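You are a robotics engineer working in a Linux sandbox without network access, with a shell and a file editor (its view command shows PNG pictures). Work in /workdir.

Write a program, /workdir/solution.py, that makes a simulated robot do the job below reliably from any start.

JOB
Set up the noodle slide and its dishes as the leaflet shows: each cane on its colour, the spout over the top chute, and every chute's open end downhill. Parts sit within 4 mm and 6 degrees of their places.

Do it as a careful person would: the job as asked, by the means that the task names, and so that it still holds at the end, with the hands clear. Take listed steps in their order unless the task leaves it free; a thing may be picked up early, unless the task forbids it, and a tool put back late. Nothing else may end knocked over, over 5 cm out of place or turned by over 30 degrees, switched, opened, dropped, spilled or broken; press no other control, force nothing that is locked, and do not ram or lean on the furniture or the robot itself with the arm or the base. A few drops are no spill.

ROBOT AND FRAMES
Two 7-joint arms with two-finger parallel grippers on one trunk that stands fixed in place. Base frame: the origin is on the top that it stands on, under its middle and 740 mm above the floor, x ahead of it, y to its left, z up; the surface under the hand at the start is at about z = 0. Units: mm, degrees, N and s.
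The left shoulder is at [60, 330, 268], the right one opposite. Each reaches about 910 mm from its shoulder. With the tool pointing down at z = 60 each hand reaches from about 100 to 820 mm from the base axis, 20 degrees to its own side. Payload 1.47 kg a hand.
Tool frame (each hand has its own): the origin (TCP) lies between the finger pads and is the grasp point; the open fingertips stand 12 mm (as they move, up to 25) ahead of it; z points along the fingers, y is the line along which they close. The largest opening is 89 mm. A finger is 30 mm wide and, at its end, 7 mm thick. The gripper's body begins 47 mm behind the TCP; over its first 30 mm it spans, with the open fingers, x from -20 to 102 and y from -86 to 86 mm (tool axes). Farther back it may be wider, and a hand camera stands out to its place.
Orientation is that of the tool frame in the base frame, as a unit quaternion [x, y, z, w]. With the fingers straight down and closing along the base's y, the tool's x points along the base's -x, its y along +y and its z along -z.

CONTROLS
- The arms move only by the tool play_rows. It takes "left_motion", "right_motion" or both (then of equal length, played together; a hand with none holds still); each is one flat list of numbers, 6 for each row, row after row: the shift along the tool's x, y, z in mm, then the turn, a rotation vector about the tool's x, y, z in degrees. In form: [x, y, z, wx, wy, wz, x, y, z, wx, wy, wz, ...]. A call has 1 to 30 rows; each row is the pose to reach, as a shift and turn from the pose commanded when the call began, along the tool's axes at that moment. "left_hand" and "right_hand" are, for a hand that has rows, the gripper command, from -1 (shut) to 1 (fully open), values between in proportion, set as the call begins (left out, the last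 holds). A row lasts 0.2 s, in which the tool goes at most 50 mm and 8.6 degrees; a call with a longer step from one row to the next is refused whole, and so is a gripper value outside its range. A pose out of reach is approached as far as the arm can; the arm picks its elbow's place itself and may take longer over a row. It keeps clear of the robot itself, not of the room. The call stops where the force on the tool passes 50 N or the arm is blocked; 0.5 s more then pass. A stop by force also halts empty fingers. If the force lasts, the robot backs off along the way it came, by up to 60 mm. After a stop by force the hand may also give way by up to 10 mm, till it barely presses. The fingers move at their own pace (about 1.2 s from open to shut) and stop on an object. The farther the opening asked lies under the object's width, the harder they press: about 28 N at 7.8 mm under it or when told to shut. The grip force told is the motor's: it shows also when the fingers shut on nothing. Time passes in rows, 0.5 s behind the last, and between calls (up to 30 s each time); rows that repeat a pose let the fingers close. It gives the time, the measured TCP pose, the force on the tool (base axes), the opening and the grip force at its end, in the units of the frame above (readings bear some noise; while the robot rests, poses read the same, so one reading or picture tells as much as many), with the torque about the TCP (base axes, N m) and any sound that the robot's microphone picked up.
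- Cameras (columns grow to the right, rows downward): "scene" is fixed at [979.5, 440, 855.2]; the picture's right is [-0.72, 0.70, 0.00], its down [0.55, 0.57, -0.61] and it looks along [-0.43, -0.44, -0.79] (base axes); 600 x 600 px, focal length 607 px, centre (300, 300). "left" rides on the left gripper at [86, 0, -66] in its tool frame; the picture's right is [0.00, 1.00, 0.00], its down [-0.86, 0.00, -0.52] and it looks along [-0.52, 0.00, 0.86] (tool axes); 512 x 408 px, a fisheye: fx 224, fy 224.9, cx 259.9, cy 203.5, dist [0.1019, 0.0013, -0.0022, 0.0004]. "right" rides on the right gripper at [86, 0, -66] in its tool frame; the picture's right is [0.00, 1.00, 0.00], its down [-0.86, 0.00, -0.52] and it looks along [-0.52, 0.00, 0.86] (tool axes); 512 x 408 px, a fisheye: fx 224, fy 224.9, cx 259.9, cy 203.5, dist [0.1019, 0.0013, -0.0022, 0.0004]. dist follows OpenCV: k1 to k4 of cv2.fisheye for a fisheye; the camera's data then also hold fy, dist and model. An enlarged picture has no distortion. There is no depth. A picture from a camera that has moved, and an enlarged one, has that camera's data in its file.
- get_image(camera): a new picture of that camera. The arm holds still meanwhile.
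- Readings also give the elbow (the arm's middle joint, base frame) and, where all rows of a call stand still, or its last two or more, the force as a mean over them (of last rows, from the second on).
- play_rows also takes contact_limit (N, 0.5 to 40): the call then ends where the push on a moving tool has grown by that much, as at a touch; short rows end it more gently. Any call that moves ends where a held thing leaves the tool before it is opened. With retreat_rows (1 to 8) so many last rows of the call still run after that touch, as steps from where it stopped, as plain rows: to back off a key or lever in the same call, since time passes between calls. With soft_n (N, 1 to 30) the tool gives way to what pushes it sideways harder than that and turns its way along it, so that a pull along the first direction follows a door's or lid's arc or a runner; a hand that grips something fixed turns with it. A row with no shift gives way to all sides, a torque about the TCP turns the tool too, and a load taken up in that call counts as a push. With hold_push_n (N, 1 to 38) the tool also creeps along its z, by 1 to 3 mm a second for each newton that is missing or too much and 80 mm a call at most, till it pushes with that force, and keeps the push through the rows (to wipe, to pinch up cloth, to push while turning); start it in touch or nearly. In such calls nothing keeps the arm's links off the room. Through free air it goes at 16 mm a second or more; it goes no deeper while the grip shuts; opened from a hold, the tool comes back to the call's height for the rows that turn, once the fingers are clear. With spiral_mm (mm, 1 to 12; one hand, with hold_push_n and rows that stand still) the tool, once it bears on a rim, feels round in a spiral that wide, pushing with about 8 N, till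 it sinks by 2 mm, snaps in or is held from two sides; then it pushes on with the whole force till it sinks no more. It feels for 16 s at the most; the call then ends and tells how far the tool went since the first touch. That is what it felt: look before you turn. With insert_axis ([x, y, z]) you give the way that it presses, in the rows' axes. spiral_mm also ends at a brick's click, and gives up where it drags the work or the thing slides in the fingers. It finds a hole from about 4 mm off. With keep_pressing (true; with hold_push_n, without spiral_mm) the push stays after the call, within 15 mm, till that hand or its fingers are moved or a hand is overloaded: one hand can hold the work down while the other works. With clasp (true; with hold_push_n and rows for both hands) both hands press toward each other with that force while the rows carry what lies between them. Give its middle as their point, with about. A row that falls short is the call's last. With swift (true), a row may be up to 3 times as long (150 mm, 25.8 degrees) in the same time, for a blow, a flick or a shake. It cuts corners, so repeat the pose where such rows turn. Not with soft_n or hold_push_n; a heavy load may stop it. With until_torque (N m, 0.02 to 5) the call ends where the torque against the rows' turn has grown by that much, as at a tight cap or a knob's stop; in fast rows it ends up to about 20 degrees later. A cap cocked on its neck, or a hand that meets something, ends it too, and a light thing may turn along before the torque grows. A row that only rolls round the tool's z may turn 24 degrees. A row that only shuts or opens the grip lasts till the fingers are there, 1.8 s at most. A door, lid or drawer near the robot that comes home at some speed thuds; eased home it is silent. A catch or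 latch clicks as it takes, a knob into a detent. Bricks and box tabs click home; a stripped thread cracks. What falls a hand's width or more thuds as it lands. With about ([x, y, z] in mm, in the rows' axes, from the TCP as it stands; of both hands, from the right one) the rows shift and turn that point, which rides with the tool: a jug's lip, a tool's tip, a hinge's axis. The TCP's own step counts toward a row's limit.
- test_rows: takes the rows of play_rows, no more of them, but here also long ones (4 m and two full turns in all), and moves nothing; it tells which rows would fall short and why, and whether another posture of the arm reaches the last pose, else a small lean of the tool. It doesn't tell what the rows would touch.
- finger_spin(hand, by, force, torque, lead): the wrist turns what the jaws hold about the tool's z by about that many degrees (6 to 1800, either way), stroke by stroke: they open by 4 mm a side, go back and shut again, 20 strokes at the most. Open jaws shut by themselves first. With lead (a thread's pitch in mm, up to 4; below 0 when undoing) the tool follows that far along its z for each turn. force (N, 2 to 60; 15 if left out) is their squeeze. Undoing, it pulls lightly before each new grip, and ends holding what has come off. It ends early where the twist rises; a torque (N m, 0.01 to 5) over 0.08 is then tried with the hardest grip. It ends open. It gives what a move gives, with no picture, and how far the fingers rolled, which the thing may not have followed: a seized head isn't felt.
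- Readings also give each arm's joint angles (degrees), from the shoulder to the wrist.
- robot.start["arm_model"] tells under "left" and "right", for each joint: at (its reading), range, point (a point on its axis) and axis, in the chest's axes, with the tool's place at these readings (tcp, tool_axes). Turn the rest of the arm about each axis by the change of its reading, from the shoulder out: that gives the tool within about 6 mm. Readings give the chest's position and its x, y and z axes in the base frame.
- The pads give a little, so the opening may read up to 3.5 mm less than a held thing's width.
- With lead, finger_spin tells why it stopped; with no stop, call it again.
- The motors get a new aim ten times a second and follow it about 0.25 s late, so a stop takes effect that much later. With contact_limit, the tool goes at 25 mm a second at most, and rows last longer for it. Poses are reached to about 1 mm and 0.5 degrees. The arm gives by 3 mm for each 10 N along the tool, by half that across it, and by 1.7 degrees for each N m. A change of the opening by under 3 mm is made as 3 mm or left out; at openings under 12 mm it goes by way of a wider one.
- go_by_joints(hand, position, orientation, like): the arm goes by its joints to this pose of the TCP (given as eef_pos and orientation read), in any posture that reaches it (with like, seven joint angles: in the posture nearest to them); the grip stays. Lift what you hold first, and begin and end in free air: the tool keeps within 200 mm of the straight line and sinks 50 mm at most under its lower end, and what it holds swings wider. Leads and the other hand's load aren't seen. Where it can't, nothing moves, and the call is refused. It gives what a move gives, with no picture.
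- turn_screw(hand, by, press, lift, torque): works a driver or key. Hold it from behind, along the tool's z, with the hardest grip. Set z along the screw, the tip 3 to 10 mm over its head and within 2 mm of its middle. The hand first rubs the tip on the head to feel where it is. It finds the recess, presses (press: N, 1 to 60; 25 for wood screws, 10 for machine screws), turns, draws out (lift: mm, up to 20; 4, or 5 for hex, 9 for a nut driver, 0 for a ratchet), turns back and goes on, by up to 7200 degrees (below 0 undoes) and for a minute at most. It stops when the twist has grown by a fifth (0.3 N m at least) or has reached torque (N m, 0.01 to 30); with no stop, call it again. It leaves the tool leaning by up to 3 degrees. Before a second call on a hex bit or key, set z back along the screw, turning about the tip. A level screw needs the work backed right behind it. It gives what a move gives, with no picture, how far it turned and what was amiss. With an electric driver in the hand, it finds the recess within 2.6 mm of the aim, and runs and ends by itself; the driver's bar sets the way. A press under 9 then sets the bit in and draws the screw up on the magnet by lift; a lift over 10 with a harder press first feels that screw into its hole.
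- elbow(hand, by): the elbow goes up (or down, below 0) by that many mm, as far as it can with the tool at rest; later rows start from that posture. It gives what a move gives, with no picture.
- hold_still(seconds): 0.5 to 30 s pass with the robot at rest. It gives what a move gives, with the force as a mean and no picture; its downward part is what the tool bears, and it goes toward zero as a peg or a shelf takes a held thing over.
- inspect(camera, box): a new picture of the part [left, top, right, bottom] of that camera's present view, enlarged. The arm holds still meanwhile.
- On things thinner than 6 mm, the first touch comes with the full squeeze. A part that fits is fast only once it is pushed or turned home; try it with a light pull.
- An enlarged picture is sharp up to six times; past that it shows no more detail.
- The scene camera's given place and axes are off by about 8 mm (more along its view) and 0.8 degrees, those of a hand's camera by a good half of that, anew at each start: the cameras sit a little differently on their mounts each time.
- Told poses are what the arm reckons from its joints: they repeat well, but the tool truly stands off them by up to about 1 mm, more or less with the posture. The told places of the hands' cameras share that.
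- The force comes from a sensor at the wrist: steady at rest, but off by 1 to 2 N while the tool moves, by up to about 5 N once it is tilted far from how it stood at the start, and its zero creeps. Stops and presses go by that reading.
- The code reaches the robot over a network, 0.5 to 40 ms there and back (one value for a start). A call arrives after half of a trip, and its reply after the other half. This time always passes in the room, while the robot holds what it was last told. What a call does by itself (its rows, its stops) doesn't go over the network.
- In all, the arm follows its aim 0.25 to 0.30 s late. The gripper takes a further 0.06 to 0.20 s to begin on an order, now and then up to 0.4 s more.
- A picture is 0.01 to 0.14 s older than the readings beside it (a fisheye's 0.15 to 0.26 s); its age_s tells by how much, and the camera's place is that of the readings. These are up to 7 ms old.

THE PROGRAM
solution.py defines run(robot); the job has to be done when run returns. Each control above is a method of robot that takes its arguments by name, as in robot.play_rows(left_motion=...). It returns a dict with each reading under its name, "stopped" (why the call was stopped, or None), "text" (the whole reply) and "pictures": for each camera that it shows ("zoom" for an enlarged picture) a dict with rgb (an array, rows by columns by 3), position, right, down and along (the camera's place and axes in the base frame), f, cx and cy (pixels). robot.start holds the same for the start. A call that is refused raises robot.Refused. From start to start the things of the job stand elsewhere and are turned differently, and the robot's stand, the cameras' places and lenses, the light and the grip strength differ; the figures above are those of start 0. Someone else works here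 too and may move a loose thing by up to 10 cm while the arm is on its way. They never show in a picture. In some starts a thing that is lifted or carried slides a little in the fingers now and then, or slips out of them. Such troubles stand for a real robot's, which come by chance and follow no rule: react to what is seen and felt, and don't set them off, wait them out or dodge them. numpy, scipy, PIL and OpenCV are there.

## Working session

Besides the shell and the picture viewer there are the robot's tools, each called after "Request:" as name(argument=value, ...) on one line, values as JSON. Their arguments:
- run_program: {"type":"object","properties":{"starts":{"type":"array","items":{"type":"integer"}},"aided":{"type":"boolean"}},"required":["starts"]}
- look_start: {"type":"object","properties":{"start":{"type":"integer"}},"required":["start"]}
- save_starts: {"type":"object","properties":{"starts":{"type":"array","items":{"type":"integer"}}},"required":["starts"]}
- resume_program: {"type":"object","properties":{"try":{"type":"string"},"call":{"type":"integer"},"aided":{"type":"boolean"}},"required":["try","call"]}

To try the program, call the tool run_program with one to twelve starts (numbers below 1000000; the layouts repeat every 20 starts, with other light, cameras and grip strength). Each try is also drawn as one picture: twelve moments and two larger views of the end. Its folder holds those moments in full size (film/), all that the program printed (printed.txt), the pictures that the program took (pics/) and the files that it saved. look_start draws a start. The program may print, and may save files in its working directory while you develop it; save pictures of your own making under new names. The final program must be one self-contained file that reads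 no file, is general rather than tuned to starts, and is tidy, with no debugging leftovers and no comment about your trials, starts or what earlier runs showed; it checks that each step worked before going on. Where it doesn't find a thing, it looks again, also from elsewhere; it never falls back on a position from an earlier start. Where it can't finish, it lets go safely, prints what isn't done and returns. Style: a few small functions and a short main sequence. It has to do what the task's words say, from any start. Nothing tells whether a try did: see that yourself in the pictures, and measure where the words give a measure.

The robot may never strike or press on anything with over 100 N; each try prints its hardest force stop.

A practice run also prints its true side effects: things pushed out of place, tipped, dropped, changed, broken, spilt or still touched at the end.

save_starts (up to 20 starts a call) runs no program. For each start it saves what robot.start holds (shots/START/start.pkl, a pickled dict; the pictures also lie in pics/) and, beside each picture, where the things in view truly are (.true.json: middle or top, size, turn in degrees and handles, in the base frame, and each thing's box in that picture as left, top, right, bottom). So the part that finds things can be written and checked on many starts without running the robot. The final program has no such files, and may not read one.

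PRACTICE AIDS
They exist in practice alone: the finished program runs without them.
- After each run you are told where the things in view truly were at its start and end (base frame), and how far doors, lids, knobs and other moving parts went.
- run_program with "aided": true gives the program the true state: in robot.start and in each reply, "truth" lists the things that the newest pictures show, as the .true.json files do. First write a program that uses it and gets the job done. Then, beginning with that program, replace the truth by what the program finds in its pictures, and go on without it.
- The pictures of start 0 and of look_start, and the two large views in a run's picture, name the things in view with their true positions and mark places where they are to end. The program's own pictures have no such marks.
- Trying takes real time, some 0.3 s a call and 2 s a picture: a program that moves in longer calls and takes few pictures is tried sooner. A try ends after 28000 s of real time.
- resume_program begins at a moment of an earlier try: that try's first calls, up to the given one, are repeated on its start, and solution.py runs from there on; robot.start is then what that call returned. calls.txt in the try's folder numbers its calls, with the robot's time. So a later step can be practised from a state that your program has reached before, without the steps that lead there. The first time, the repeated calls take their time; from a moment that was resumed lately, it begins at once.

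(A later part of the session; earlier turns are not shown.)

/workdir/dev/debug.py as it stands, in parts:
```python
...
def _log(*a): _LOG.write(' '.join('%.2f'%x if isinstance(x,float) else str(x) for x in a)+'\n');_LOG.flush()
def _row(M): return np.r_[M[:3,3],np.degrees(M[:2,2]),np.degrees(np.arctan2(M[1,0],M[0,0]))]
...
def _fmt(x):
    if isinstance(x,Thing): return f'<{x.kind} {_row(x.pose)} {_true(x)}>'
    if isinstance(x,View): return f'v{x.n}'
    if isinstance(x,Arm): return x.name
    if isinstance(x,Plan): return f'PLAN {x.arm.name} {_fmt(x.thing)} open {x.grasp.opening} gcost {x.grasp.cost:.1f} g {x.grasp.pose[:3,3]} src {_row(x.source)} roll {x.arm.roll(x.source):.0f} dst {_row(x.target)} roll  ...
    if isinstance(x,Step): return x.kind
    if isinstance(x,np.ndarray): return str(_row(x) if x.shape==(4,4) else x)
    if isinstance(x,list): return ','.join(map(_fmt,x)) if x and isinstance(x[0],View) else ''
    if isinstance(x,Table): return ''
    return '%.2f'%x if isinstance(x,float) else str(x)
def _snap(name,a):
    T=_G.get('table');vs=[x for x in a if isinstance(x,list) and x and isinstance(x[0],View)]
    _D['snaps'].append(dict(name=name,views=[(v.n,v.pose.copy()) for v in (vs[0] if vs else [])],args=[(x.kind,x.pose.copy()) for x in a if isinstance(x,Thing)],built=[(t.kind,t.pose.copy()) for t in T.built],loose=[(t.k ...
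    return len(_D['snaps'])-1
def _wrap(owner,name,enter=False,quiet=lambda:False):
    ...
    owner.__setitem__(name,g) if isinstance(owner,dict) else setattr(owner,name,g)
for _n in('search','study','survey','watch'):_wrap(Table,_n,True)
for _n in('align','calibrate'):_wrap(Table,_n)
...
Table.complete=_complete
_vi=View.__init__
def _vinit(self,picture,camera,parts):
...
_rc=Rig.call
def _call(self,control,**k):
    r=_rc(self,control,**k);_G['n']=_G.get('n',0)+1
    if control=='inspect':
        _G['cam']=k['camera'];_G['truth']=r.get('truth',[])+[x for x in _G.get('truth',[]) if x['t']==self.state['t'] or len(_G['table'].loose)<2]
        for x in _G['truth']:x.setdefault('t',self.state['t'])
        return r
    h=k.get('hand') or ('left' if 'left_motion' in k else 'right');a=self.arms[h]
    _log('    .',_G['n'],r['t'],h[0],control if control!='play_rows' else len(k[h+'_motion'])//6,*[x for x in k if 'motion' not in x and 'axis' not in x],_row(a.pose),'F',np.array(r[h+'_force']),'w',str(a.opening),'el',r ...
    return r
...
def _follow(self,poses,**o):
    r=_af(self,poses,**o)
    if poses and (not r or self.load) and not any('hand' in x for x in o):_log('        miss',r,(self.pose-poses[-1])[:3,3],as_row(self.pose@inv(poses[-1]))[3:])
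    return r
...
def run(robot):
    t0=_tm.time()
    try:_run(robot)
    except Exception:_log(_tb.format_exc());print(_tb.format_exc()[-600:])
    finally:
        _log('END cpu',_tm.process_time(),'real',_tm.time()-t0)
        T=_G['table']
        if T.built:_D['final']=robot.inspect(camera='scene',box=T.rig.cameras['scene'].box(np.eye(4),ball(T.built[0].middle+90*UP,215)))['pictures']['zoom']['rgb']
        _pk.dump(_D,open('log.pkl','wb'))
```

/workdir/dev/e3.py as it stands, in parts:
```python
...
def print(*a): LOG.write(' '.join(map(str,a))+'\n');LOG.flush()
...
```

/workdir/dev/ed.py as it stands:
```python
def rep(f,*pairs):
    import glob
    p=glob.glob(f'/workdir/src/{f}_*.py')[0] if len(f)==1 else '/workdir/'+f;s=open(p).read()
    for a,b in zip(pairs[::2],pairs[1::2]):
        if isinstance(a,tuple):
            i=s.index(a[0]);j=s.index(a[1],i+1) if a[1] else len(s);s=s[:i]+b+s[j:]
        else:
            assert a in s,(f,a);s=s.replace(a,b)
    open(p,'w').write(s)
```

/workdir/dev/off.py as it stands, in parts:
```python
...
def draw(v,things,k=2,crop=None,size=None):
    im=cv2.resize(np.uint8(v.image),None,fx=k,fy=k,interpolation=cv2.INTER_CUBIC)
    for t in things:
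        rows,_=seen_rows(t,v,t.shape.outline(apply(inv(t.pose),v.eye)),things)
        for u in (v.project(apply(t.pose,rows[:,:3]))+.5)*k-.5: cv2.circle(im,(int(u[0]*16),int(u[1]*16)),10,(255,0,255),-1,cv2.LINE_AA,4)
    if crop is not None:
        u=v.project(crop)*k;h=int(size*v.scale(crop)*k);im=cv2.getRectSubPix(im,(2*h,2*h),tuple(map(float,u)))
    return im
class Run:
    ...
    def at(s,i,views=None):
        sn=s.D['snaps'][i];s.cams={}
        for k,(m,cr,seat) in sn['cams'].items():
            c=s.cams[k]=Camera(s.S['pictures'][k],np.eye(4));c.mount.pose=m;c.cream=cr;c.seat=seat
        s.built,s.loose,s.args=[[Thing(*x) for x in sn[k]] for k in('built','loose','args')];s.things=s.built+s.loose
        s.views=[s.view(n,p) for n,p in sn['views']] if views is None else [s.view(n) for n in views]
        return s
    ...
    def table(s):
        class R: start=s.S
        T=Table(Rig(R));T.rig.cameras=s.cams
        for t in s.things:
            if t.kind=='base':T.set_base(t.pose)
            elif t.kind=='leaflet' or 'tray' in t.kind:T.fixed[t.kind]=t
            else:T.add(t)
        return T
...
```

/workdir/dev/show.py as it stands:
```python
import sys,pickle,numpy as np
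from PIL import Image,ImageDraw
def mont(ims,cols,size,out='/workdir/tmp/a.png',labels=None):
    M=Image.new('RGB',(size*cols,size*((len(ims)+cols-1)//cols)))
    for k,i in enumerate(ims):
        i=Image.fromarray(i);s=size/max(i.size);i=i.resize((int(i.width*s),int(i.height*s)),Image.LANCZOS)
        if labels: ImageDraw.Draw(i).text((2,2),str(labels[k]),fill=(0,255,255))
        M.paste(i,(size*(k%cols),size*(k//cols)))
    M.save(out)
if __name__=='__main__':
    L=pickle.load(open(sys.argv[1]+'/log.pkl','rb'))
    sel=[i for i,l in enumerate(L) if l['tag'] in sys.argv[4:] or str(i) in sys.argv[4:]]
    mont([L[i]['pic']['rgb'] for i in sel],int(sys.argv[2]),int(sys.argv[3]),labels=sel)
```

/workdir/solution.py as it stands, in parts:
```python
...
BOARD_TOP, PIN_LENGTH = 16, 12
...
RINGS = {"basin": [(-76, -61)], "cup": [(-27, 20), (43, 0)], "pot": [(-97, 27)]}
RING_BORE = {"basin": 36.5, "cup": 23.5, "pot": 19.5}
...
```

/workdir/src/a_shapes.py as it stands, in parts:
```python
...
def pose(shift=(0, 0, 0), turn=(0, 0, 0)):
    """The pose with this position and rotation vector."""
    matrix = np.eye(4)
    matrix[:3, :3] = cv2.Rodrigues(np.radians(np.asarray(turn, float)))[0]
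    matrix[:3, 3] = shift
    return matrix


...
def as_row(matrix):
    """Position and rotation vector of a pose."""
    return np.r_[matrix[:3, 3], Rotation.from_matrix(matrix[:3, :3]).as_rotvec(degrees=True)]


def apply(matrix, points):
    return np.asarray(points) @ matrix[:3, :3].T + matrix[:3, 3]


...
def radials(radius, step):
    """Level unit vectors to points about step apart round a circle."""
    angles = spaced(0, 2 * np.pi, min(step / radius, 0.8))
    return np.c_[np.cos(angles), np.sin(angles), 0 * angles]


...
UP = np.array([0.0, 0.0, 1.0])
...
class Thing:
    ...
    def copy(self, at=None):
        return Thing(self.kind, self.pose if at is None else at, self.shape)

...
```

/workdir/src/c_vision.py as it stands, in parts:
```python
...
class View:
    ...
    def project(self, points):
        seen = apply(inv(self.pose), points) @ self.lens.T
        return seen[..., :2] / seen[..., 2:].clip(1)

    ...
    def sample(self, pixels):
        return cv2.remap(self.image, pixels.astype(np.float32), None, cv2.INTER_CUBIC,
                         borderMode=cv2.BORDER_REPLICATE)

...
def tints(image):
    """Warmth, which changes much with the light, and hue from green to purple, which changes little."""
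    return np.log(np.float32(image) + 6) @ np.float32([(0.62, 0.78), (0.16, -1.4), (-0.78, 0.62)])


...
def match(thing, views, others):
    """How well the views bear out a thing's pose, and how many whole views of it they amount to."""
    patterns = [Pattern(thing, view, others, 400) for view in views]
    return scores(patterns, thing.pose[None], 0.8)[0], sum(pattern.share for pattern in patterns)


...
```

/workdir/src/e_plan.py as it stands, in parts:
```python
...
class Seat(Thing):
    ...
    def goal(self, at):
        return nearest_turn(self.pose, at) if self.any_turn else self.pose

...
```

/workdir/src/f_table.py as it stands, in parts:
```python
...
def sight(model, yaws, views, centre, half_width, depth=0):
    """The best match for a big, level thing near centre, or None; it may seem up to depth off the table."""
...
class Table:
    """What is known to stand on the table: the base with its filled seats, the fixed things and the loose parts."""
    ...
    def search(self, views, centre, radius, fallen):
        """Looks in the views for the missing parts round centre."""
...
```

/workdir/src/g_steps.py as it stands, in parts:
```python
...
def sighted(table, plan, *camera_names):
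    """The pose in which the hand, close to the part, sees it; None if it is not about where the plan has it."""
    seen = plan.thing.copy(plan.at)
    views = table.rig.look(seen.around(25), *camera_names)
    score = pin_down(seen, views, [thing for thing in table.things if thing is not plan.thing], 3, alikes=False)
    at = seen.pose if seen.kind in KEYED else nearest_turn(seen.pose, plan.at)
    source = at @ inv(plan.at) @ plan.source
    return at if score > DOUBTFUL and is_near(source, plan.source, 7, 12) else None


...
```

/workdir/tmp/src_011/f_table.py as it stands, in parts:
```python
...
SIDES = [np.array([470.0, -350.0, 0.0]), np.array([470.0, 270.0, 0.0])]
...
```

```bash
cd /workdir && ./py - <<'E'
from ed import rep
rep('dev/debug.py',
"open {x.grasp.opening} gcost {x.grasp.cost:.1f} g {x.grasp.pose[:3,3]}","w {x.grasp.width}/{x.grasp.opening} seatc {x.seat.cost}",
"    if isinstance(x,Step): return x.kind\n","",
"built=[(t.kind,t.pose.copy()) for t in T.built]","built=[(t.kind,t.pose.copy()) for t in T.things if t not in T.loose]",
("for _n in('search'","_vi=View"),'''for _n in('search','study','survey','review','recheck'):_wrap(Table,_n,True)
for _n in('align','calibrate'):_wrap(Table,_n)
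for _n in('advance','put_back'):_wrap(globals(),_n,True)
for _n in('plan_move','sink'):_wrap(globals(),_n)
_wrap(globals(),'pin_down',quiet=lambda:_G['stack'][-1:] in(['align'],['search']))
_fb=Table.follow_base
def _follow_base(self,views):
    old=self.base.pose;_fb(self,views);_log('  = base s%d'%_snap('watch',[views]),_fmt(views),'moved',np.round(_row(inv(old)@self.base.pose)[[0,1,5]],2).tolist(),' '.join('%.2f'%match(t,views,self.things)[0] for t in [self.base,*self.built]))
Table.follow_base=_follow_base
_ad=Table.add
def _add(self,t):
    new=getattr(t,'_k',0)==0;t._k=1;_ad(self,t)
    if new:_log('  + ',_fmt(t),'loose' if t in self.loose else 'BUILT %s'%_row(inv(self.built[-1].goal(t.pose))@t.pose))
Table.add=_add
''',
"if x not in self.robot.start and 'allow a turn' not in x and 'mean force' not in x","if x not in self.robot.start and not any(w in x for w in('allow a turn','mean force','hardest press','so far'))",
"    r=_rc(self,control,**k);","    if self.state['t']>_G.get('cap',5000):raise TimeoutError\n    r=_rc(self,control,**k);",
"if T.built:","if T.base:","T.built[0].middle","T.base.middle",
"if poses and (not r or self.load) and","if poses and not r and not o and")
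rep('lg',">> try_step s",">> advance s",">> try_step'",">> advance'","s/try_step//","s/advance//; s/<([a-z ]+) \\[.*/\\1/")
E
./py - <<'E'
from off import *
ims=[]
for name in ('011_start0','011_start1','011_start2','011_start3'):
    r=Run(name);ii=[i for i,s in enumerate(r.D['snaps']) if s['name']=='search'][:2]
    for i,(tray,side) in zip(ii,SIDES.items()):
        r.at(i);t0=time.time();t=sight(Thing(tray),np.arange(-30,31,1.5),r.views,side,150)
        print(name,tray,t and (as_row(t.pose),match(t,r.views,[])),time.time()-t0)
        if t and name[-1] in '02':ims.append(draw(r.views[2],[t],640/r.views[2].size[0]))
mont(ims,2,640)
E
```

```text
011_start0 dish tray None 0.005578517913818359
011_start0 cane tray None 0.004700660705566406
011_start1 dish tray None 0.005122184753417969
011_start1 cane tray None 0.0047686100006103516
011_start2 dish tray None 0.003070354461669922
011_start2 cane tray None 0.002753019332885742
011_start3 dish tray None 0.005167961120605469
011_start3 cane tray None 0.005621194839477539Traceback (most recent call last):
    fh = fp.fileno()
         ^^^^^^^^^
AttributeError: '_idat' object has no attribute 'fileno'

During handling of the above exception, another exception occurred:

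Traceback (most recent call last):
  File "<stdin>", line 9, in <module>
  File "/workdir/dev/show.py", line 9, in mont
    M.save(out)
    ~~~~~~^^^^^
ValueError: cannot write empty image
```

View /workdir/tmp/a.png

```text
The path /workdir/tmp/a.png does not exist. Please provide a valid path.
```

```bash
cd /workdir && ./lg 011_start0 all | grep -v '^ \.\|miss' | head -14 | cut -c1-150; ./py - <<'E'
from off import *
r=Run('011_start0');print([(i,v['cam'],np.round(v['pic']['position']).tolist()) for i,v in enumerate(r.D['views'][:30])])
E
```

```text
>> survey s0 call None 
 1 3.60 l 15 [330 520.6 359.6 0.2 -0 -94.6] F [0 -0.4 -0.2] w 88.7 el 538 [4 -33 -27 121 -14 88 -113] 
 2 6.90 r 14 [329.9 -520.1 359.8 -0.1 0.1 95.1] F [0 0.1 -0.2] w 88.7 el 518 [23 -40 -38 120 -23 93 -104] 
 3 8.80 r go_by_joints  [330.4 -519.9 359.7 0 -0 95] F [-0.2 0.1 0.1] w 88.7 el 551 [-31 -28 -2 121 -1 86 -128] 
 6 15.50 l 17 [450 -31.8 348.9 -3.3 -1.3 -176.9] F [-0.1 -0.2 -0.1] w 88.7 el 542 [40 12 1 81 2 87 -135] 
 8 19.90 l 19 [516.7 140.9 313.1 9.6 -39.8 -59.8] F [-0.3 -0.6 -0.7] w 88.7 el 565 [23 -10 -15 125 49 56 -82] 
 10 23.60 l 15 [553.1 -47.9 334.3 12.8 6.3 14] F [0.1 -0.5 -0.4] w 88.7 el 509 [41 25 1 67 -14 81 58] 
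 12 28.60 l 22 [330 520.5 359.1 -0.1 -0.4 -94.9] F [0.3 -0.4 -0.5] w 88.7 el 511 [27 -42 -40 120 -25 94 -101] 
 13 30.50 l go_by_joints  [330 520.2 359.8 -0 -0.2 -94.9] F [0.1 -0.4 -0.3] w 88.7 el 551 [-31 -28 -2 121 -1 86 -128] 
 14 34.10 r 15 [451 -41.8 349.2 -2.8 3.7 171.5] F [-0.1 -0.1 0.2] w 88.7 el 559 [3 2 31 95 3 83 -137] 
 16 38.70 r 19 [511.5 -209.3 314 12.1 38.9 51.7] F [-0.2 0.1 -0.1] w 88.7 el 565 [-15 -13 11 126 52 65 -84] 
 18 42.30 r 15 [553.7 -16.9 335.2 11.8 -8.3 -19] F [-0.3 -0.1 -0.1] w 88.7 el 526 [7 21 39 78 -28 83 67] 
 = calibrate s1-2 -> None
 20 49.80 r 22 [329.9 -520 359.4 0.2 -0.3 94.9] F [-0.1 0 0] w 88.7 el 547 [-12 -30 -16 122 -8 86 -121] 
[(0, 'scene', [980.0, 440.0, 855.0]), (1, 'scene', [980.0, 440.0, 855.0]), (2, 'left', [368.0, -35.0, 420.0]), (3, 'left', [537.0, 134.0, 420.0]), (4, 'left', [620.0, -35.0, 420.0]), (5, 'right', [368.0, -33.0, 420.0]), (6, 'right', [537.0, -204.0, 420.0]), (7, 'right', [620.0, -35.0, 420.0]), (8, 'scene', [980.0, 440.0, 855.0]), (9, 'left', [424.0, 270.0, 419.0]), (10, 'right', [424.0, -351.0, 420.0]), (11, 'scene', [980.0, 440.0, 855.0]), (12, 'right', [303.0, -349.0, 421.0]), (13, 'right', [471.0, -518.0, 420.0]), (14, 'right', [638.0, -266.0, 421.0]), (15, 'right', [651.0, -324.0, 422.0]), (16, 'right', [494.0, -636.0, 420.0]), (17, 'right', [259.0, -322.0, 420.0]), (18, 'right', [495.0, -10.0, 421.0]), (19, 'scene', [980.0, 440.0, 855.0]), (20, 'right', [593.0, -331.0, 420.0]), (21, 'right', [350.0, -654.0, 419.0]), (22, 'right', [189.0, -412.0, 420.0]), (23, 'right', [351.0, -8.0, 420.0]), (24, 'scene', [980.0, 440.0, 855.0]), (25, 'scene', [980.0, 440.0, 855.0]), (26, 'left', [303.0, 269.0, 421.0]), (27, 'left', [470.0, 438.0, 420.0]), (28, 'left', [638.0, 187.0, 420.0]), (29, 'scene', [980.0, 440.0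, 855.0])]
```

```bash
cd /workdir && cat > tmp/t8.py <<'E'
from off import *
ims=[]
for name in sys.argv[1:]:
    r=Run(name);i0=[i for i,s in enumerate(r.D['snaps']) if s['name']=='try_step'][0]
    T0=r.at(i0).table();T=r.at(i0).table();T.loose=[]
    rings = apply(T.base.pose, np.vstack([(x, y, BOARD_TOP + 6) + (RING_BORE[kind] + 2) * radials(20, 4) for kind in RINGS for x, y in RINGS[kind]]))
    for view in map(r.view,range(1,8)): view.camera.cream = np.median(tints(view.sample(view.project(rings)[None])[0]), 0)
    def study(t):
        ok=any(o.kind==t.kind and norm(o.middle-t.middle)<20 for o in T0.loose);print('    study',t.kind,t.middle,'%.0f'%t.lean,np.array(match(t,vs,T.things)),ok);return ok
    T.study=study
    for (tray,side) in SIDES.items():
        n=[i for i,v in enumerate(r.D['views']) if norm(v['pic']['position']-side-(-167,0,420))<25][0]
        vs=[r.view(k) for k in range(n-1,n+3)];t0=time.time();t=T.fixed[tray]=sight(Thing(tray),np.arange(-30,31,1.5),vs,side,150)
        print(name,tray,t and (as_row(t.pose),np.array(match(t,vs,[]))),'%.0fs'%(time.time()-t0))
        T.search(vs,side,290,False);print('  %.0fs'%(time.time()-t0),dict(T.missing))
        if t:ims.append(draw(vs[2],T.things,640/vs[2].size[0]))
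mont(ims,2,640)
E
(./py tmp/t8.py 011_start1 011_start3 >tmp/o1 2>&1 & sleep 20; ./py tmp/t8.py 011_start0 011_start2; wait; cat tmp/o1)
```

```text
011_start0 dish tray (array([ 554.59, -314.47,   -0.  ,   -0.  ,   -0.  ,   -0.01]), array([0.84, 3.98])) 3s
    study pot [ 494.4  -388.66   22.17] 0 [0.56 3.89] True
    study spout [ 350.16 -331.2    16.52] 92 [0.77 3.65] True
  63s {'basin': 1, 'basket': 1, 'yellow cane': 2, 'chute': 3, 'blue cane': 2, 'red cane': 2}
011_start0 cane tray (array([554.85, 275.14,  -0.  ,  -0.  ,  -0.  ,  -0.08]), array([0.65, 4.  ])) 7s
    study yellow cane [378.57 248.8   24.58] 0 [0.65 3.92] True
    study red cane [474.4  375.25  75.27] 0 [0.64 3.69] True
    study blue cane [474.63 295.04  53.03] 0 [0.64 3.62] True
  41s {'basin': 1, 'basket': 1, 'yellow cane': 1}
011_start2 dish tray (array([ 550.46, -308.7 ,   -0.  ,   -0.  ,    0.  ,    0.65]), array([0.85, 3.99])) 3s
    study spout [ 443.2  -292.59   30.08] 10 [0.56 4.  ] True
  55s {'pot': 1, 'yellow cane': 2, 'chute': 3, 'blue cane': 2, 'red cane': 2}
011_start2 cane tray (array([555.26, 273.43,  -0.  ,  -0.  ,   0.  ,  -0.28]), array([0.64, 4.  ])) 6s
    study blue cane [332.45 280.81  47.16] 0 [0.64 4.  ] True
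    study blue cane [475.22 294.24  53.16] 0 [0.63 3.62] True
    study yellow cane [489.65 236.45  31.28] 10 [0.49 3.72] True
  31s {'pot': 1, 'yellow cane': 1}
011_start1 dish tray (array([ 554.56, -314.97,    0.  ,   -0.  ,   -0.  ,   -0.01]), array([0.82, 3.98])) 3s
    study spout [ 254.55 -292.13   14.44] 89 [0.68 4.  ] True
  52s {'basin': 1, 'basket': 1, 'cup': 1, 'pot': 1, 'yellow cane': 2, 'chute': 3, 'blue cane': 2, 'red cane': 2}
011_start1 cane tray (array([554.99, 274.61,   0.  ,  -0.  ,  -0.  ,  -0.05]), array([0.63, 4.  ])) 6s
    study blue cane [267.97 275.64  48.01] 0 [0.63 3.48] True
    study yellow cane [414.91 188.81  31.66] 0 [0.63 3.94] True
    study basin [229.99 108.64  23.19] 11 [0.54 0.38] False
    study basin [239.22 119.81  32.39] 9 [0.53 0.37] False
    study basin [229.99 108.64  23.19] 11 [0.54 0.38] False
    study basin [239.22 119.81  32.39] 9 [0.53 0.37] False
  41s {'basin': 1, 'basket': 1, 'cup': 1, 'pot': 1, 'yellow cane': 1}
011_start3 dish tray (array([ 555.46, -315.09,   -0.  ,   -0.  ,    0.  ,    0.12]), array([0.81, 3.98])) 3s
    study spout [ 381.66 -284.22   22.21] 15 [0.6  3.42] True
  63s {'pot': 1, 'yellow cane': 2, 'chute': 3, 'blue cane': 2, 'red cane': 2}
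011_start3 cane tray (array([554.96, 274.77,  -0.  ,  -0.  ,   0.  ,   0.02]), array([0.63, 4.  ])) 7s
    study red cane [429.98 334.56  75.78] 0 [0.63 4.  ] True
    study blue cane [318.61 285.56  47.99] 0 [0.62 4.  ] True
    study blue cane [474.84 294.44  53.18] 0 [0.61 3.79] True
  40s {'pot': 1, 'yellow cane': 2}
```

View /workdir/tmp/a.png

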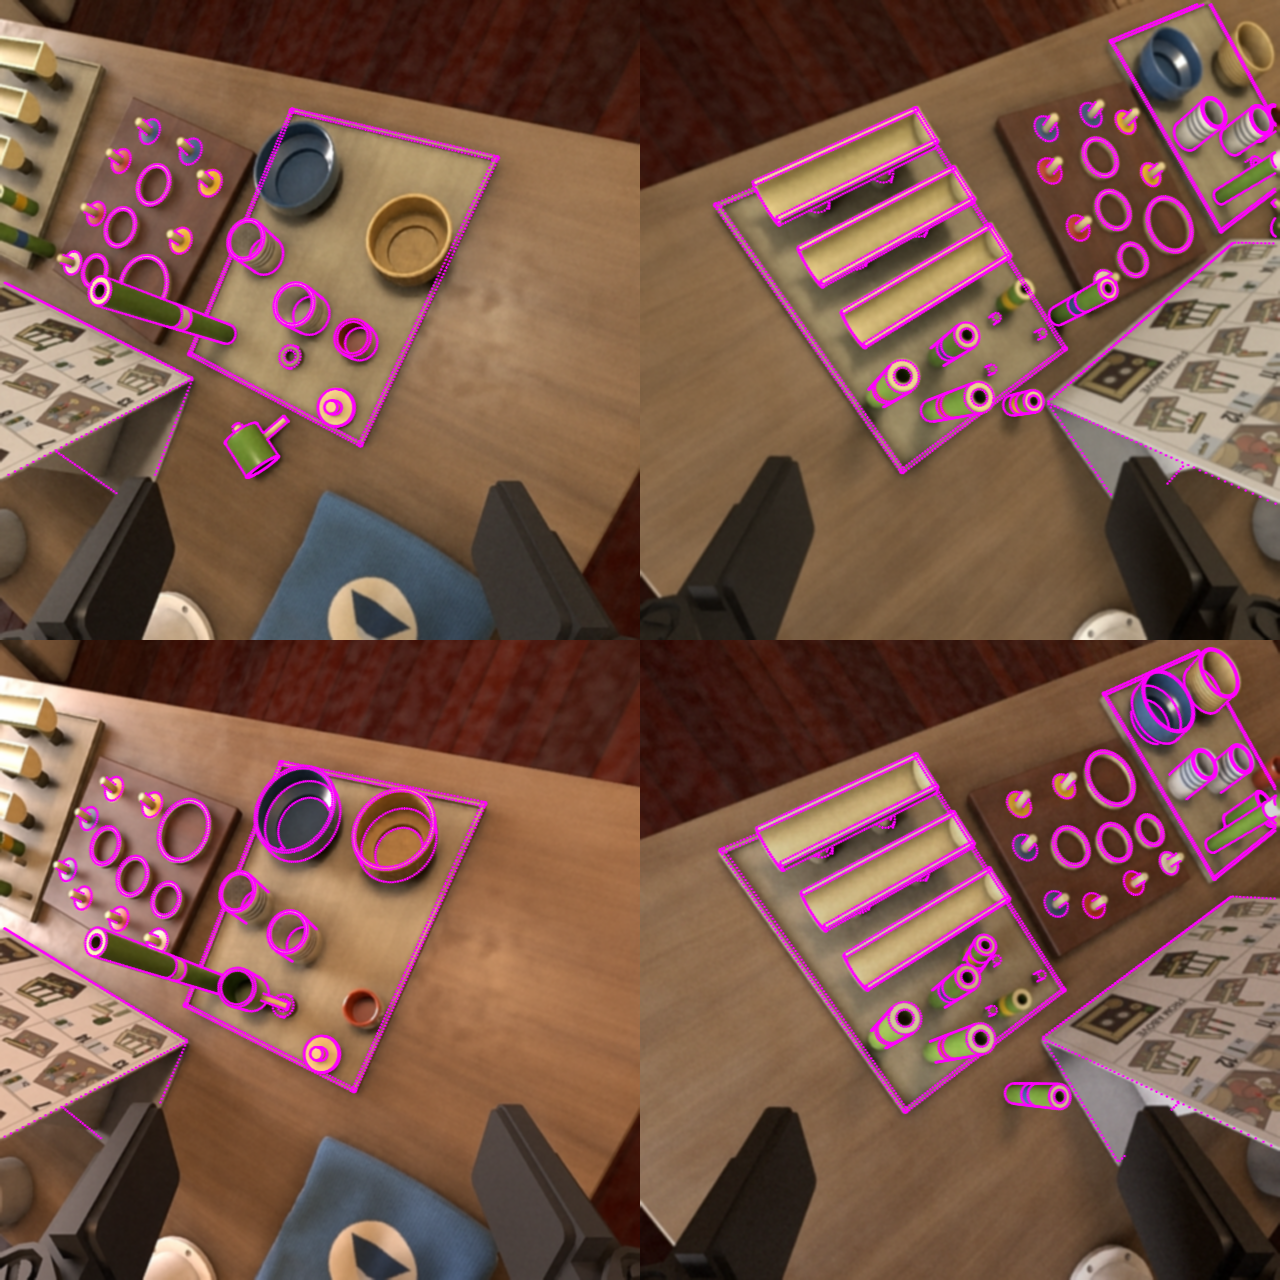

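```bash
cd /workdir && ./py - <<'E'
from ed import rep
rep('a','+ 2.5 * UP','+ 4.5 * UP')
E
(./py tmp/t8.py 011_start1 011_start3 >tmp/o1 2>&1 & sleep 20; ./py tmp/t8.py 011_start0 011_start2; wait; cat tmp/o1) | grep -v tray
```

```text
    study pot [ 494.4  -388.66   22.17] 0 [0.56 3.89] True
    study spout [ 350.16 -331.2    16.52] 92 [0.77 3.65] True
  72s {'yellow cane': 2, 'chute': 3, 'blue cane': 2, 'red cane': 2}
    study yellow cane [378.57 248.8   24.58] 0 [0.65 3.92] True
    study red cane [474.4  375.25  75.27] 0 [0.64 3.69] True
    study blue cane [474.63 295.04  53.03] 0 [0.64 3.62] True
    study yellow cane [482.38 187.82  30.68] 0 [0.59 3.81] True
  31s {}
    study pot [ 477.3  -409.36   21.88] 0 [0.62 4.  ] True
    study spout [ 443.2  -292.59   30.08] 10 [0.56 4.  ] True
  57s {'yellow cane': 2, 'chute': 3, 'blue cane': 2, 'red cane': 2}
    study blue cane [332.45 280.81  47.16] 0 [0.64 4.  ] True
    study blue cane [475.22 294.24  53.16] 0 [0.63 3.62] True
    study yellow cane [424.42 234.39  30.9 ] 0 [0.63 3.97] True
    study yellow cane [493.51 235.32  30.99] 0 [0.55 3.95] True
  23s {}
    study pot [ 541.48 -414.71   21.18] 0 [0.58 3.37] True
    study spout [ 254.55 -292.13   14.44] 89 [0.68 4.  ] True
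  65s {'yellow cane': 2, 'chute': 3, 'blue cane': 2, 'red cane': 2}
    study blue cane [267.97 275.64  48.01] 0 [0.63 3.48] True
    study yellow cane [414.91 188.81  31.66] 0 [0.63 3.94] True
    study yellow cane [474.97 214.79  31.66] 0 [0.61 4.  ] True
  27s {}
    study pot [ 519.28 -383.76   21.53] 0 [0.6  3.33] True
    study spout [ 381.66 -284.22   22.21] 15 [0.6  3.42] True
  64s {'yellow cane': 2, 'chute': 3, 'blue cane': 2, 'red cane': 2}
    study red cane [429.98 334.56  75.78] 0 [0.63 4.  ] True
    study blue cane [318.61 285.56  47.99] 0 [0.62 4.  ] True
    study blue cane [474.84 294.44  53.18] 0 [0.61 3.79] True
    study yellow cane [428.   236.55  31.06] 1 [0.56 3.96] True
    study yellow cane [474.91 214.51  30.74] 0 [0.56 3.92] True
  25s {}
```

```bash
cd /workdir && ./build && python -m pyflakes solution.py 2>/dev/null | head; python -c "import solution"
```

```text
1632 solution.py
```

Request:
run_program(starts=[2,4,5,6], aided=true)

```text
start 2: the program ran to its end; ended at 3333 s after 1828 calls; force stops 0; side effects: none; picture: runs/013_start2/film.png
truly, at the start (base frame, mm): noodle slide base middle [538.0, -10.0, 18.0], turned 86.0 degrees; basin middle [644.0, -247.0, 23.0], turned 91.0 degrees; draining basket middle [645.0, -367.0, 28.0], turned 91.0 degrees; dipping cup middle [539.0, -228.0, 29.0], turned 91.0 degrees; dipping cup middle [517.0, -307.0, 29.0], turned 130.0 degrees; ginger pot middle [476.0, -409.0, 22.0], turned 64.0 degrees; pot lid middle [413.0, -385.0, 20.0], turned 0.0 degrees; yellow banded cane middle [424.0, 235.0, 31.0], turned 118.0 degrees; yellow banded cane middle [493.0, 236.0, 31.0], turned -178.0 degrees; bamboo chute middle [675.0, 275.0, 36.0], turned 90.0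 degrees; blue banded cane middle [332.0, 281.0, 48.0], turned 40.0 degrees; blue banded cane middle [475.0, 295.0, 54.0], turned 90.0 degrees; bamboo chute middle [607.0, 275.0, 36.0], turned 90.0 degrees; red banded cane middle [430.0, 335.0, 76.0], turned 90.0 degrees; red banded cane middle [475.0, 375.0, 76.0], turned 90.0 degrees; bamboo chute middle [539.0, 275.0, 36.0], turned 90.0 degrees
truly, at the end (base frame, mm): noodle slide base middle [537.0, -10.0, 18.0], turned 86.0 degrees; basin middle [593.0, -91.0, 33.0], turned 151.0 degrees; draining basket middle [592.0, -91.0, 42.0], turned 144.0 degrees; dipping cup middle [541.0, 32.0, 39.0], turned -139.0 degrees; dipping cup middle [515.0, -36.0, 39.0], turned -45.0 degrees; ginger pot middle [503.0, -106.0, 32.0], turned 177.0 degrees; pot lid middle [503.0, -106.0, 55.0], turned -123.0 degrees; yellow banded cane middle [620.0, 62.0, 41.0], turned 29.0 degrees; yellow banded cane middle [614.0, -18.0, 41.0], turned 88.0 degrees; bamboo chute middle [675.0, 275.0, 36.0], turned 90.0 degrees; blue banded cane middle [570.0, 90.0, 64.0], turned 40.0 degrees; blue banded cane middle [490.0, 96.0, 64.0], turned 179.0 degrees; bamboo chute middle [617.0, 22.0, 83.0], turned -94.0 degrees; red banded cane middle [455.0, -34.0, 86.0], turned -121.0 degrees; red banded cane middle [475.0, 375.0, 76.0], turned 90.0 degrees; bamboo chute middle [530.0, 93.0, 128.0], turned -5.0 degrees
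yellow cane: it slipped out of the fingers
pot: it is not to be found
pot: it is not to be found
pot: it is not to be found
pot: it is not to be found
pot: it is not to be found
pot: it is not to be found
pot: it is not to be found
pot: it is not to be found
pot: it is not to be found
pot: it is not to be found
pot: it is not to be found
Not done: pot, red cane, chute, white cane, spout

start 4: the program ran to its end; ended at 3147 s after 1749 calls; force stops 0; side effects: none; picture: runs/013_start4/film.png
truly, at the start (base frame, mm): noodle slide base middle [592.0, -64.0, 18.0], turned 95.0 degrees; basin middle [650.0, -305.0, 23.0], turned 90.0 degrees; draining basket middle [650.0, -425.0, 28.0], turned 90.0 degrees; dipping cup middle [545.0, -285.0, 29.0], turned 90.0 degrees; dipping cup middle [561.0, -358.0, 29.0], turned 89.0 degrees; ginger pot middle [561.0, -425.0, 22.0], turned 171.0 degrees; pot lid middle [450.0, -445.0, 20.0], turned 90.0 degrees; yellow banded cane middle [302.0, 267.0, 25.0], turned 65.0 degrees; yellow banded cane middle [487.0, 130.0, 31.0], turned -116.0 degrees; bamboo chute middle [675.0, 225.0, 36.0], turned 90.0 degrees; blue banded cane middle [350.0, 183.0, 48.0], turned -34.0 degrees; blue banded cane middle [475.0, 245.0, 54.0], turned 90.0 degrees; bamboo chute middle [607.0, 225.0, 36.0], turned 90.0 degrees; red banded cane middle [430.0, 285.0, 76.0], turned 90.0 degrees; red banded cane middle [475.0, 325.0, 76.0], turned 90.0 degrees; bamboo chute middle [539.0, 225.0, 36.0], turned 90.0 degrees
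truly, at the end (base frame, mm): noodle slide base middle [592.0, -64.0, 18.0], turned 95.0 degrees; basin middle [660.0, -135.0, 33.0], turned 178.0 degrees; draining basket middle [661.0, -135.0, 42.0], turned -164.0 degrees; dipping cup middle [589.0, -23.0, 39.0], turned 113.0 degrees; dipping cup middle [575.0, -94.0, 39.0], turned 137.0 degrees; ginger pot middle [574.0, -164.0, 32.0], turned -102.0 degrees; pot lid middle [575.0, -164.0, 55.0], turned -111.0 degrees; yellow banded cane middle [669.0, -59.0, 41.0], turned 176.0 degrees; yellow banded cane middle [662.0, 20.0, 41.0], turned 80.0 degrees; bamboo chute middle [665.0, -19.0, 83.0], turned -85.0 degrees; blue banded cane middle [608.0, 40.0, 64.0], turned -21.0 degrees; blue banded cane middle [528.0, 33.0, 64.0], turned -144.0 degrees; bamboo chute middle [511.0, -61.0, 173.0], turned 95.0 degrees; red banded cane middle [508.0, -21.0, 86.0], turned 65.0 degrees; red banded cane middle [515.0, -101.0, 86.0], turned 41.0 degrees; bamboo chute middle [568.0, 36.0, 128.0], turned 5.0 degrees
basket: the fingers did not get hold of it
yellow cane: it slipped out of the fingers
pot: it is not to be found
pot: it is not to be found
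pot: it is not to be found
pot: it is not to be found
pot: it is not to be found
pot: it is not to be found
pot: it is not to be found
pot: it is not to be found
pot: it is not to be found
Not done: pot

start 5: the program ran to its end; ended at 3132 s after 1731 calls; force stops 0; side effects: none; picture: runs/013_start5/film.png
truly, at the start (base frame, mm): noodle slide base middle [569.0, -20.0, 18.0], turned 92.0 degrees; basin middle [663.0, -239.0, 23.0], turned 17.0 degrees; draining basket middle [629.0, -392.0, 28.0], turned 1.0 degrees; dipping cup middle [520.0, -227.0, 29.0], turned -117.0 degrees; dipping cup middle [506.0, -318.0, 29.0], turned -71.0 degrees; ginger pot middle [545.0, -395.0, 22.0], turned 90.0 degrees; pot lid middle [450.0, -395.0, 20.0], turned 90.0 degrees; yellow banded cane middle [426.0, 204.0, 31.0], turned -152.0 degrees; yellow banded cane middle [475.0, 215.0, 31.0], turned 90.0 degrees; bamboo chute middle [675.0, 275.0, 36.0], turned 90.0 degrees; blue banded cane middle [313.0, 254.0, 48.0], turned 146.0 degrees; blue banded cane middle [475.0, 295.0, 54.0], turned 90.0 degrees; bamboo chute middle [607.0, 275.0, 36.0], turned 90.0 degrees; red banded cane middle [430.0, 335.0, 76.0], turned 90.0 degrees; red banded cane middle [475.0, 375.0, 76.0], turned 90.0 degrees; bamboo chute middle [539.0, 275.0, 36.0], turned 90.0 degrees
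truly, at the end (base frame, mm): noodle slide base middle [568.0, -20.0, 18.0], turned 91.0 degrees; basin middle [631.0, -95.0, 33.0], turned 141.0 degrees; draining basket middle [631.0, -95.0, 42.0], turned -95.0 degrees; dipping cup middle [567.0, 21.0, 39.0], turned -173.0 degrees; dipping cup middle [549.0, -48.0, 39.0], turned 91.0 degrees; ginger pot middle [544.0, -118.0, 32.0], turned -156.0 degrees; pot lid middle [544.0, -118.0, 55.0], turned 107.0 degrees; yellow banded cane middle [644.0, 60.0, 41.0], turned 90.0 degrees; yellow banded cane middle [645.0, -20.0, 41.0], turned -24.0 degrees; bamboo chute middle [488.0, -12.0, 173.0], turned 91.0 degrees; blue banded cane middle [591.0, 83.0, 64.0], turned 148.0 degrees; blue banded cane middle [511.0, 81.0, 64.0], turned 3.0 degrees; bamboo chute middle [644.0, 20.0, 83.0], turned -89.0 degrees; red banded cane middle [489.0, -52.0, 86.0], turned -169.0 degrees; red banded cane middle [487.0, 28.0, 86.0], turned 81.0 degrees; bamboo chute middle [551.0, 82.0, 128.0], turned 1.0 degrees
cup: it was not where it had been seen
pot: it is not to be found
pot: it is not to be found
pot: it is not to be found
pot: it is not to be found
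pot: it is not to be found
pot: it is not to be found
pot: it is not to be found
pot: it is not to be found
pot: it is not to be found
pot: it is not to be found
pot: it is not to be found
Not done: pot

start 6: the program ran to its end; ended at 3265 s after 1815 calls; force stops 0; side effects: none; picture: runs/013_start6/film.png
truly, at the start (base frame, mm): noodle slide base middle [558.0, -15.0, 18.0], turned 90.0 degrees; basin middle [650.0, -255.0, 23.0], turned 90.0 degrees; draining basket middle [650.0, -375.0, 28.0], turned 90.0 degrees; dipping cup middle [543.0, -350.0, 29.0], turned 22.0 degrees; dipping cup middle [483.0, -281.0, 29.0], turned 95.0 degrees; ginger pot middle [552.0, -417.0, 22.0], turned 57.0 degrees; pot lid middle [450.0, -395.0, 20.0], turned 90.0 degrees; yellow banded cane middle [429.0, 282.0, 31.0], turned 22.0 degrees; yellow banded cane middle [491.0, 235.0, 31.0], turned -22.0 degrees; bamboo chute middle [675.0, 275.0, 36.0], turned 90.0 degrees; blue banded cane middle [358.0, 249.0, 48.0], turned -115.0 degrees; blue banded cane middle [475.0, 295.0, 54.0], turned 90.0 degrees; bamboo chute middle [607.0, 275.0, 36.0], turned 90.0 degrees; red banded cane middle [430.0, 335.0, 76.0], turned 90.0 degrees; red banded cane middle [475.0, 375.0, 76.0], turned 90.0 degrees; bamboo chute middle [539.0, 275.0, 36.0], turned 90.0 degrees
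truly, at the end (base frame, mm): noodle slide base middle [558.0, -15.0, 18.0], turned 90.0 degrees; basin middle [619.0, -92.0, 33.0], turned 73.0 degrees; draining basket middle [619.0, -92.0, 42.0], turned 118.0 degrees; dipping cup middle [539.0, -43.0, 39.0], turned -89.0 degrees; dipping cup middle [559.0, 27.0, 39.0], turned 96.0 degrees; ginger pot middle [532.0, -113.0, 32.0], turned -1.0 degrees; pot lid middle [532.0, -113.0, 55.0], turned -91.0 degrees; yellow banded cane middle [636.0, 63.0, 41.0], turned -78.0 degrees; yellow banded cane middle [635.0, -17.0, 41.0], turned -101.0 degrees; bamboo chute middle [543.0, 87.0, 128.0], turned 0.0 degrees; blue banded cane middle [583.0, 87.0, 64.0], turned 14.0 degrees; blue banded cane middle [503.0, 87.0, 64.0], turned 0.0 degrees; bamboo chute middle [635.0, 23.0, 83.0], turned -90.0 degrees; red banded cane middle [479.0, 35.0, 86.0], turned 20.0 degrees; red banded cane middle [478.0, -45.0, 86.0], turned 52.0 degrees; bamboo chute middle [479.0, -5.0, 173.0], turned 90.0 degrees
cup: it slipped out of the fingers
pot: it is not to be found
pot: it is not to be found
pot: it is not to be found
pot: it is not to be found
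pot: it is not to be found
pot: it is not to be found
pot: it is not to be found
pot: it is not to be found
pot: it is not to be found
pot: it is not to be found
pot: it is not to be found
Not done: pot
```

```bash
cd /workdir; for s in 2 4 5 6; do ./lg 013_start$s | sed -E 's/([0-9]+: pot;[0-9]+:!!  it is not to be found;)+/../'; ./lg 013_start$s all | grep -n '' | grep -A60 -m1 '>> review' | grep -v '^[0-9]*: [0-9]' | grep 'pin_down' | sed -E 's/= pin_down//; s/ te .*->//; s/\[.*\]//' | cut -c1-70 | tr '\n' ';'; echo; done;  ./lg 013_start2 all | grep '= base' | cut -c1-150 | head -18
```

```text
134: basin;162: basket;188: cup;217: cup;243: pot;271: lid;301: yellow cane;314:!!  it slipped out of the fingers;338: yellow cane;364: yellow cane;389: chute;430: blue cane;455: blue cane;481: chute;511: red cane;633: pot;634:!! plan_move it is not to be found;635:!!  it is not to be found;733: pot;734:!! plan_move it is not to be found;735:!!  it is not to be found;833: pot;834:!! plan_move it is not to be found;835:!!  it is not to be found;912: pot;913:!! plan_move it is not to be found;914:!!  it is not to be found;1013: pot;1014:!! plan_move it is not to be found;1015:!!  it is not to be found;1081: pot;1082:!! plan_move it is not to be found;1083:!!  it is not to be found;1159: pot;1160:!! plan_move it is not to be found;1161:!!  it is not to be found;1237: pot;1238:!! plan_move it is not to be found;1239:!!  it is not to be found;1315: pot;1316:!! plan_move it is not to be found;1317:!!  it is not to be found;1393: pot;1394:!! plan_move it is not to be found;1395:!!  it is not to be found;1505: pot;1506:!! plan_move it is not to be found;1507:!!  it is not to be found;1587:END real 4062.40;

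117: basin;145: basket;165:!!  the fingers did not get hold of it;177: basket;201: cup;227: cup;252: pot;320: pot;357: pot;412: lid;441: yellow cane;454:!!  it slipped out of the fingers;470: yellow cane;499: yellow cane;524: chute;553: blue cane;580: blue cane;604: chute;632: red cane;663: red cane;687: chute;713: white cane;741: spout;817: pot;818:!! plan_move it is not to be found;819:!!  it is not to be found;928: pot;929:!! plan_move it is not to be found;930:!!  it is not to be found;1017: pot;1018:!! plan_move it is not to be found;1019:!!  it is not to be found;1107: pot;1108:!! plan_move it is not to be found;1109:!!  it is not to be found;1197: pot;1198:!! plan_move it is not to be found;1199:!!  it is not to be found;1286: pot;1287:!! plan_move it is not to be found;1288:!!  it is not to be found;1364: pot;1365:!! plan_move it is not to be found;1366:!!  it is not to be found;1442: pot;1443:!! plan_move it is not to be found;1444:!!  it is not to be found;1520: pot;1521:!! plan_move it is not to be found;1522:!!  it is not to be found;1602:END real 3961.44;
775:  s358-359 <basin  0.54;776:  s360-361 <basket  0.71;777:  s362-363 <cup  0.83;778:  s364-365 <cup  0.82;779:  s366-367 <pot  0.30;789:  s370-371 <pot  0.39;791:  s373-374 <lid  0.84;792:  s375-376 <yellow cane  0.52;804:  s379-380 <yellow cane  0.58;807:  s382-383 <yellow cane  0.53;808:  s384-385 <chute  0.85;809:  s386-387 <blue cane  0.67;810:  s388-389 <blue cane  0.58;811:  s390-391 <chute  0.80;812:  s392-393 <red cane  0.64;813:  s394-395 <red cane  0.58;814:  s396-397 <chute  0.81;815:  s398-399 <white cane  > v259,v260,v261,v262 -> 0.72;816:  s400-401 <spout  > v259,v260,v261,v262 -> 0.67;
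139: basin;169: basket;196: cup;216:!!  it was not where it had been seen;229: cup;255: cup;283: pot;310: lid;334: yellow cane;360: yellow cane;384: chute;414: blue cane;438: blue cane;464: chute;492: red cane;519: red cane;543: chute;569: white cane;601: spout;642: spout;708: pot;709:!! plan_move it is not to be found;710:!!  it is not to be found;808: pot;809:!! plan_move it is not to be found;810:!!  it is not to be found;876: pot;877:!! plan_move it is not to be found;878:!!  it is not to be found;954: pot;955:!! plan_move it is not to be found;956:!!  it is not to be found;1022: pot;1023:!! plan_move it is not to be found;1024:!!  it is not to be found;1100: pot;1101:!! plan_move it is not to be found;1102:!!  it is not to be found;1178: pot;1179:!! plan_move it is not to be found;1180:!!  it is not to be found;1256: pot;1257:!! plan_move it is not to be found;1258:!!  it is not to be found;1324: pot;1325:!! plan_move it is not to be found;1326:!!  it is not to be found;1413: pot;1414:!! plan_move it is not to be found;1415:!!  it is not to be found;1481: pot;1482:!! plan_move it is not to be found;1483:!!  it is not to be found;1553:END real 3862.78;
680:  s312-313 <basin  0.54;681:  s314-315 <basket  0.81;682:  s316-317 <cup  0.84;683:  s318-319 <cup  0.86;684:  s320-321 <pot  0.39;694:  s324-325 <pot  0.30;696:  s327-328 <lid  0.90;697:  s329-330 <yellow cane  0.61;698:  s331-332 <yellow cane  0.59;699:  s333-334 <chute  0.86;700:  s335-336 <blue cane  0.67;701:  s337-338 <blue cane  0.61;702:  s339-340 <chute  0.83;703:  s341-342 <red cane  0.65;704:  s343-344 <red cane  0.59;705:  s345-346 <chute  0.83;706:  s347-348 <white cane  > v242,v243,v244,v245 -> 0.74;707:  s349-350 <spout  > v242,v243,v244,v245 -> 0.70;
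141: basin;212: basket;237: cup;265: cup;279:!!  it slipped out of the fingers;297: cup;324: pot;348: lid;375: yellow cane;402: yellow cane;426: chute;455: blue cane;479: blue cane;507: chute;536: red cane;567: red cane;592: chute;618: white cane;643: spout;685: spout;751: pot;752:!! plan_move it is not to be found;753:!!  it is not to be found;830: pot;831:!! plan_move it is not to be found;832:!!  it is not to be found;908: pot;909:!! plan_move it is not to be found;910:!!  it is not to be found;986: pot;987:!! plan_move it is not to be found;988:!!  it is not to be found;1065: pot;1066:!! plan_move it is not to be found;1067:!!  it is not to be found;1154: pot;1155:!! plan_move it is not to be found;1156:!!  it is not to be found;1232: pot;1233:!! plan_move it is not to be found;1234:!!  it is not to be found;1310: pot;1311:!! plan_move it is not to be found;1312:!!  it is not to be found;1399: pot;1400:!! plan_move it is not to be found;1401:!!  it is not to be found;1468: pot;1469:!! plan_move it is not to be found;1470:!!  it is not to be found;1557: pot;1558:!! plan_move it is not to be found;1559:!!  it is not to be found;1630:END real 4024.26;
723:  s319-320 <basin  0.60;724:  s321-322 <basket  0.86;725:  s323-324 <cup  0.85;726:  s325-326 <cup  0.87;727:  s327-328 <pot  0.34;737:  s331-332 <pot  0.41;739:  s334-335 <lid  0.92;740:  s336-337 <yellow cane  0.59;741:  s338-339 <yellow cane  0.59;742:  s340-341 <chute  0.85;743:  s342-343 <blue cane  0.64;744:  s344-345 <blue cane  0.59;745:  s346-347 <chute  0.79;746:  s348-349 <red cane  0.68;747:  s350-351 <red cane  0.62;748:  s352-353 <chute  0.84;749:  s354-355 <white cane  > v253,v254,v255,v256 -> 0.76;750:  s356-357 <spout  > v253,v254,v255,v256 -> 0.67;
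 = base s37 v43 moved [0.04, 0.06, -0.0] 0.86
 = base s51 v53 moved [0.05, 0.38, -0.04] 0.84 0.79
 = base s65 v63 moved [0.1, 0.04, 0.04] 0.85 0.69 0.91
 = base s79 v73 moved [0.19, 0.03, 0.07] 0.84 0.70 0.90 0.88
 = base s93 v83 moved [-0.03, -0.07, -0.14] 0.84 0.70 0.89 0.87 0.87
 = base s107 v93 moved [0.03, -0.06, 0.02] 0.82 0.71 0.89 0.88 0.87 0.65
 = base s123 v105 moved [0.06, 0.19, 0.01] 0.82 0.70 0.89 0.88 0.86 0.39 0.87
 = base s131 v111 moved [0.02, -0.03, 0.04] 0.81 0.70 0.90 0.87 0.88 0.34 0.87
 = base s150 v128 moved [-0.15, -0.11, -0.1] 0.85 0.69 0.90 0.88 0.87 0.36 0.88 0.60
 = base s164 v138 moved [0.06, 0.01, 0.05] 0.83 0.69 0.89 0.88 0.86 0.35 0.88 0.57 0.66
 = base s184 v148 moved [-0.1, 0.13, -0.05] 0.81 0.68 0.88 0.88 0.87 0.38 0.88 0.49 0.62 0.84
 = base s198 v158 moved [0.13, -0.07, 0.0] 0.80 0.69 0.88 0.87 0.87 0.37 0.87 0.50 0.60 0.83 0.78
 = base s212 v168 moved [-0.12, 0.1, -0.05] 0.80 0.65 0.88 0.86 0.86 0.37 0.87 0.49 0.60 0.84 0.77 0.73
 = base s228 v180 moved [0.25, -0.1, 0.09] 0.80 0.67 0.89 0.87 0.87 0.36 0.84 0.49 0.61 0.80 0.79 0.73 0.70
 = base s242 v190 moved [0.22, -0.6, 0.4] 0.74 0.63 0.85 0.85 0.87 0.27 0.74 0.46 0.58 0.75 0.78 0.74 0.69 0.66
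 = base s261 v228 moved [-0.29, 0.73, -0.45] 0.76 0.66 0.89 0.86 0.86 0.84 0.51 0.55 0.79 0.79 0.74 0.69 0.70
 = base s282 v267 moved [0.03, -0.05, 0.02] 0.77 0.67 0.89 0.87 0.86 0.82 0.48 0.60 0.80 0.80 0.75 0.69 0.69
 = base s303 v306 moved [0.14, -0.02, 0.06] 0.77 0.67 0.89 0.87 0.86 0.82 0.47 0.62 0.79 0.80 0.75 0.71 0.68
```

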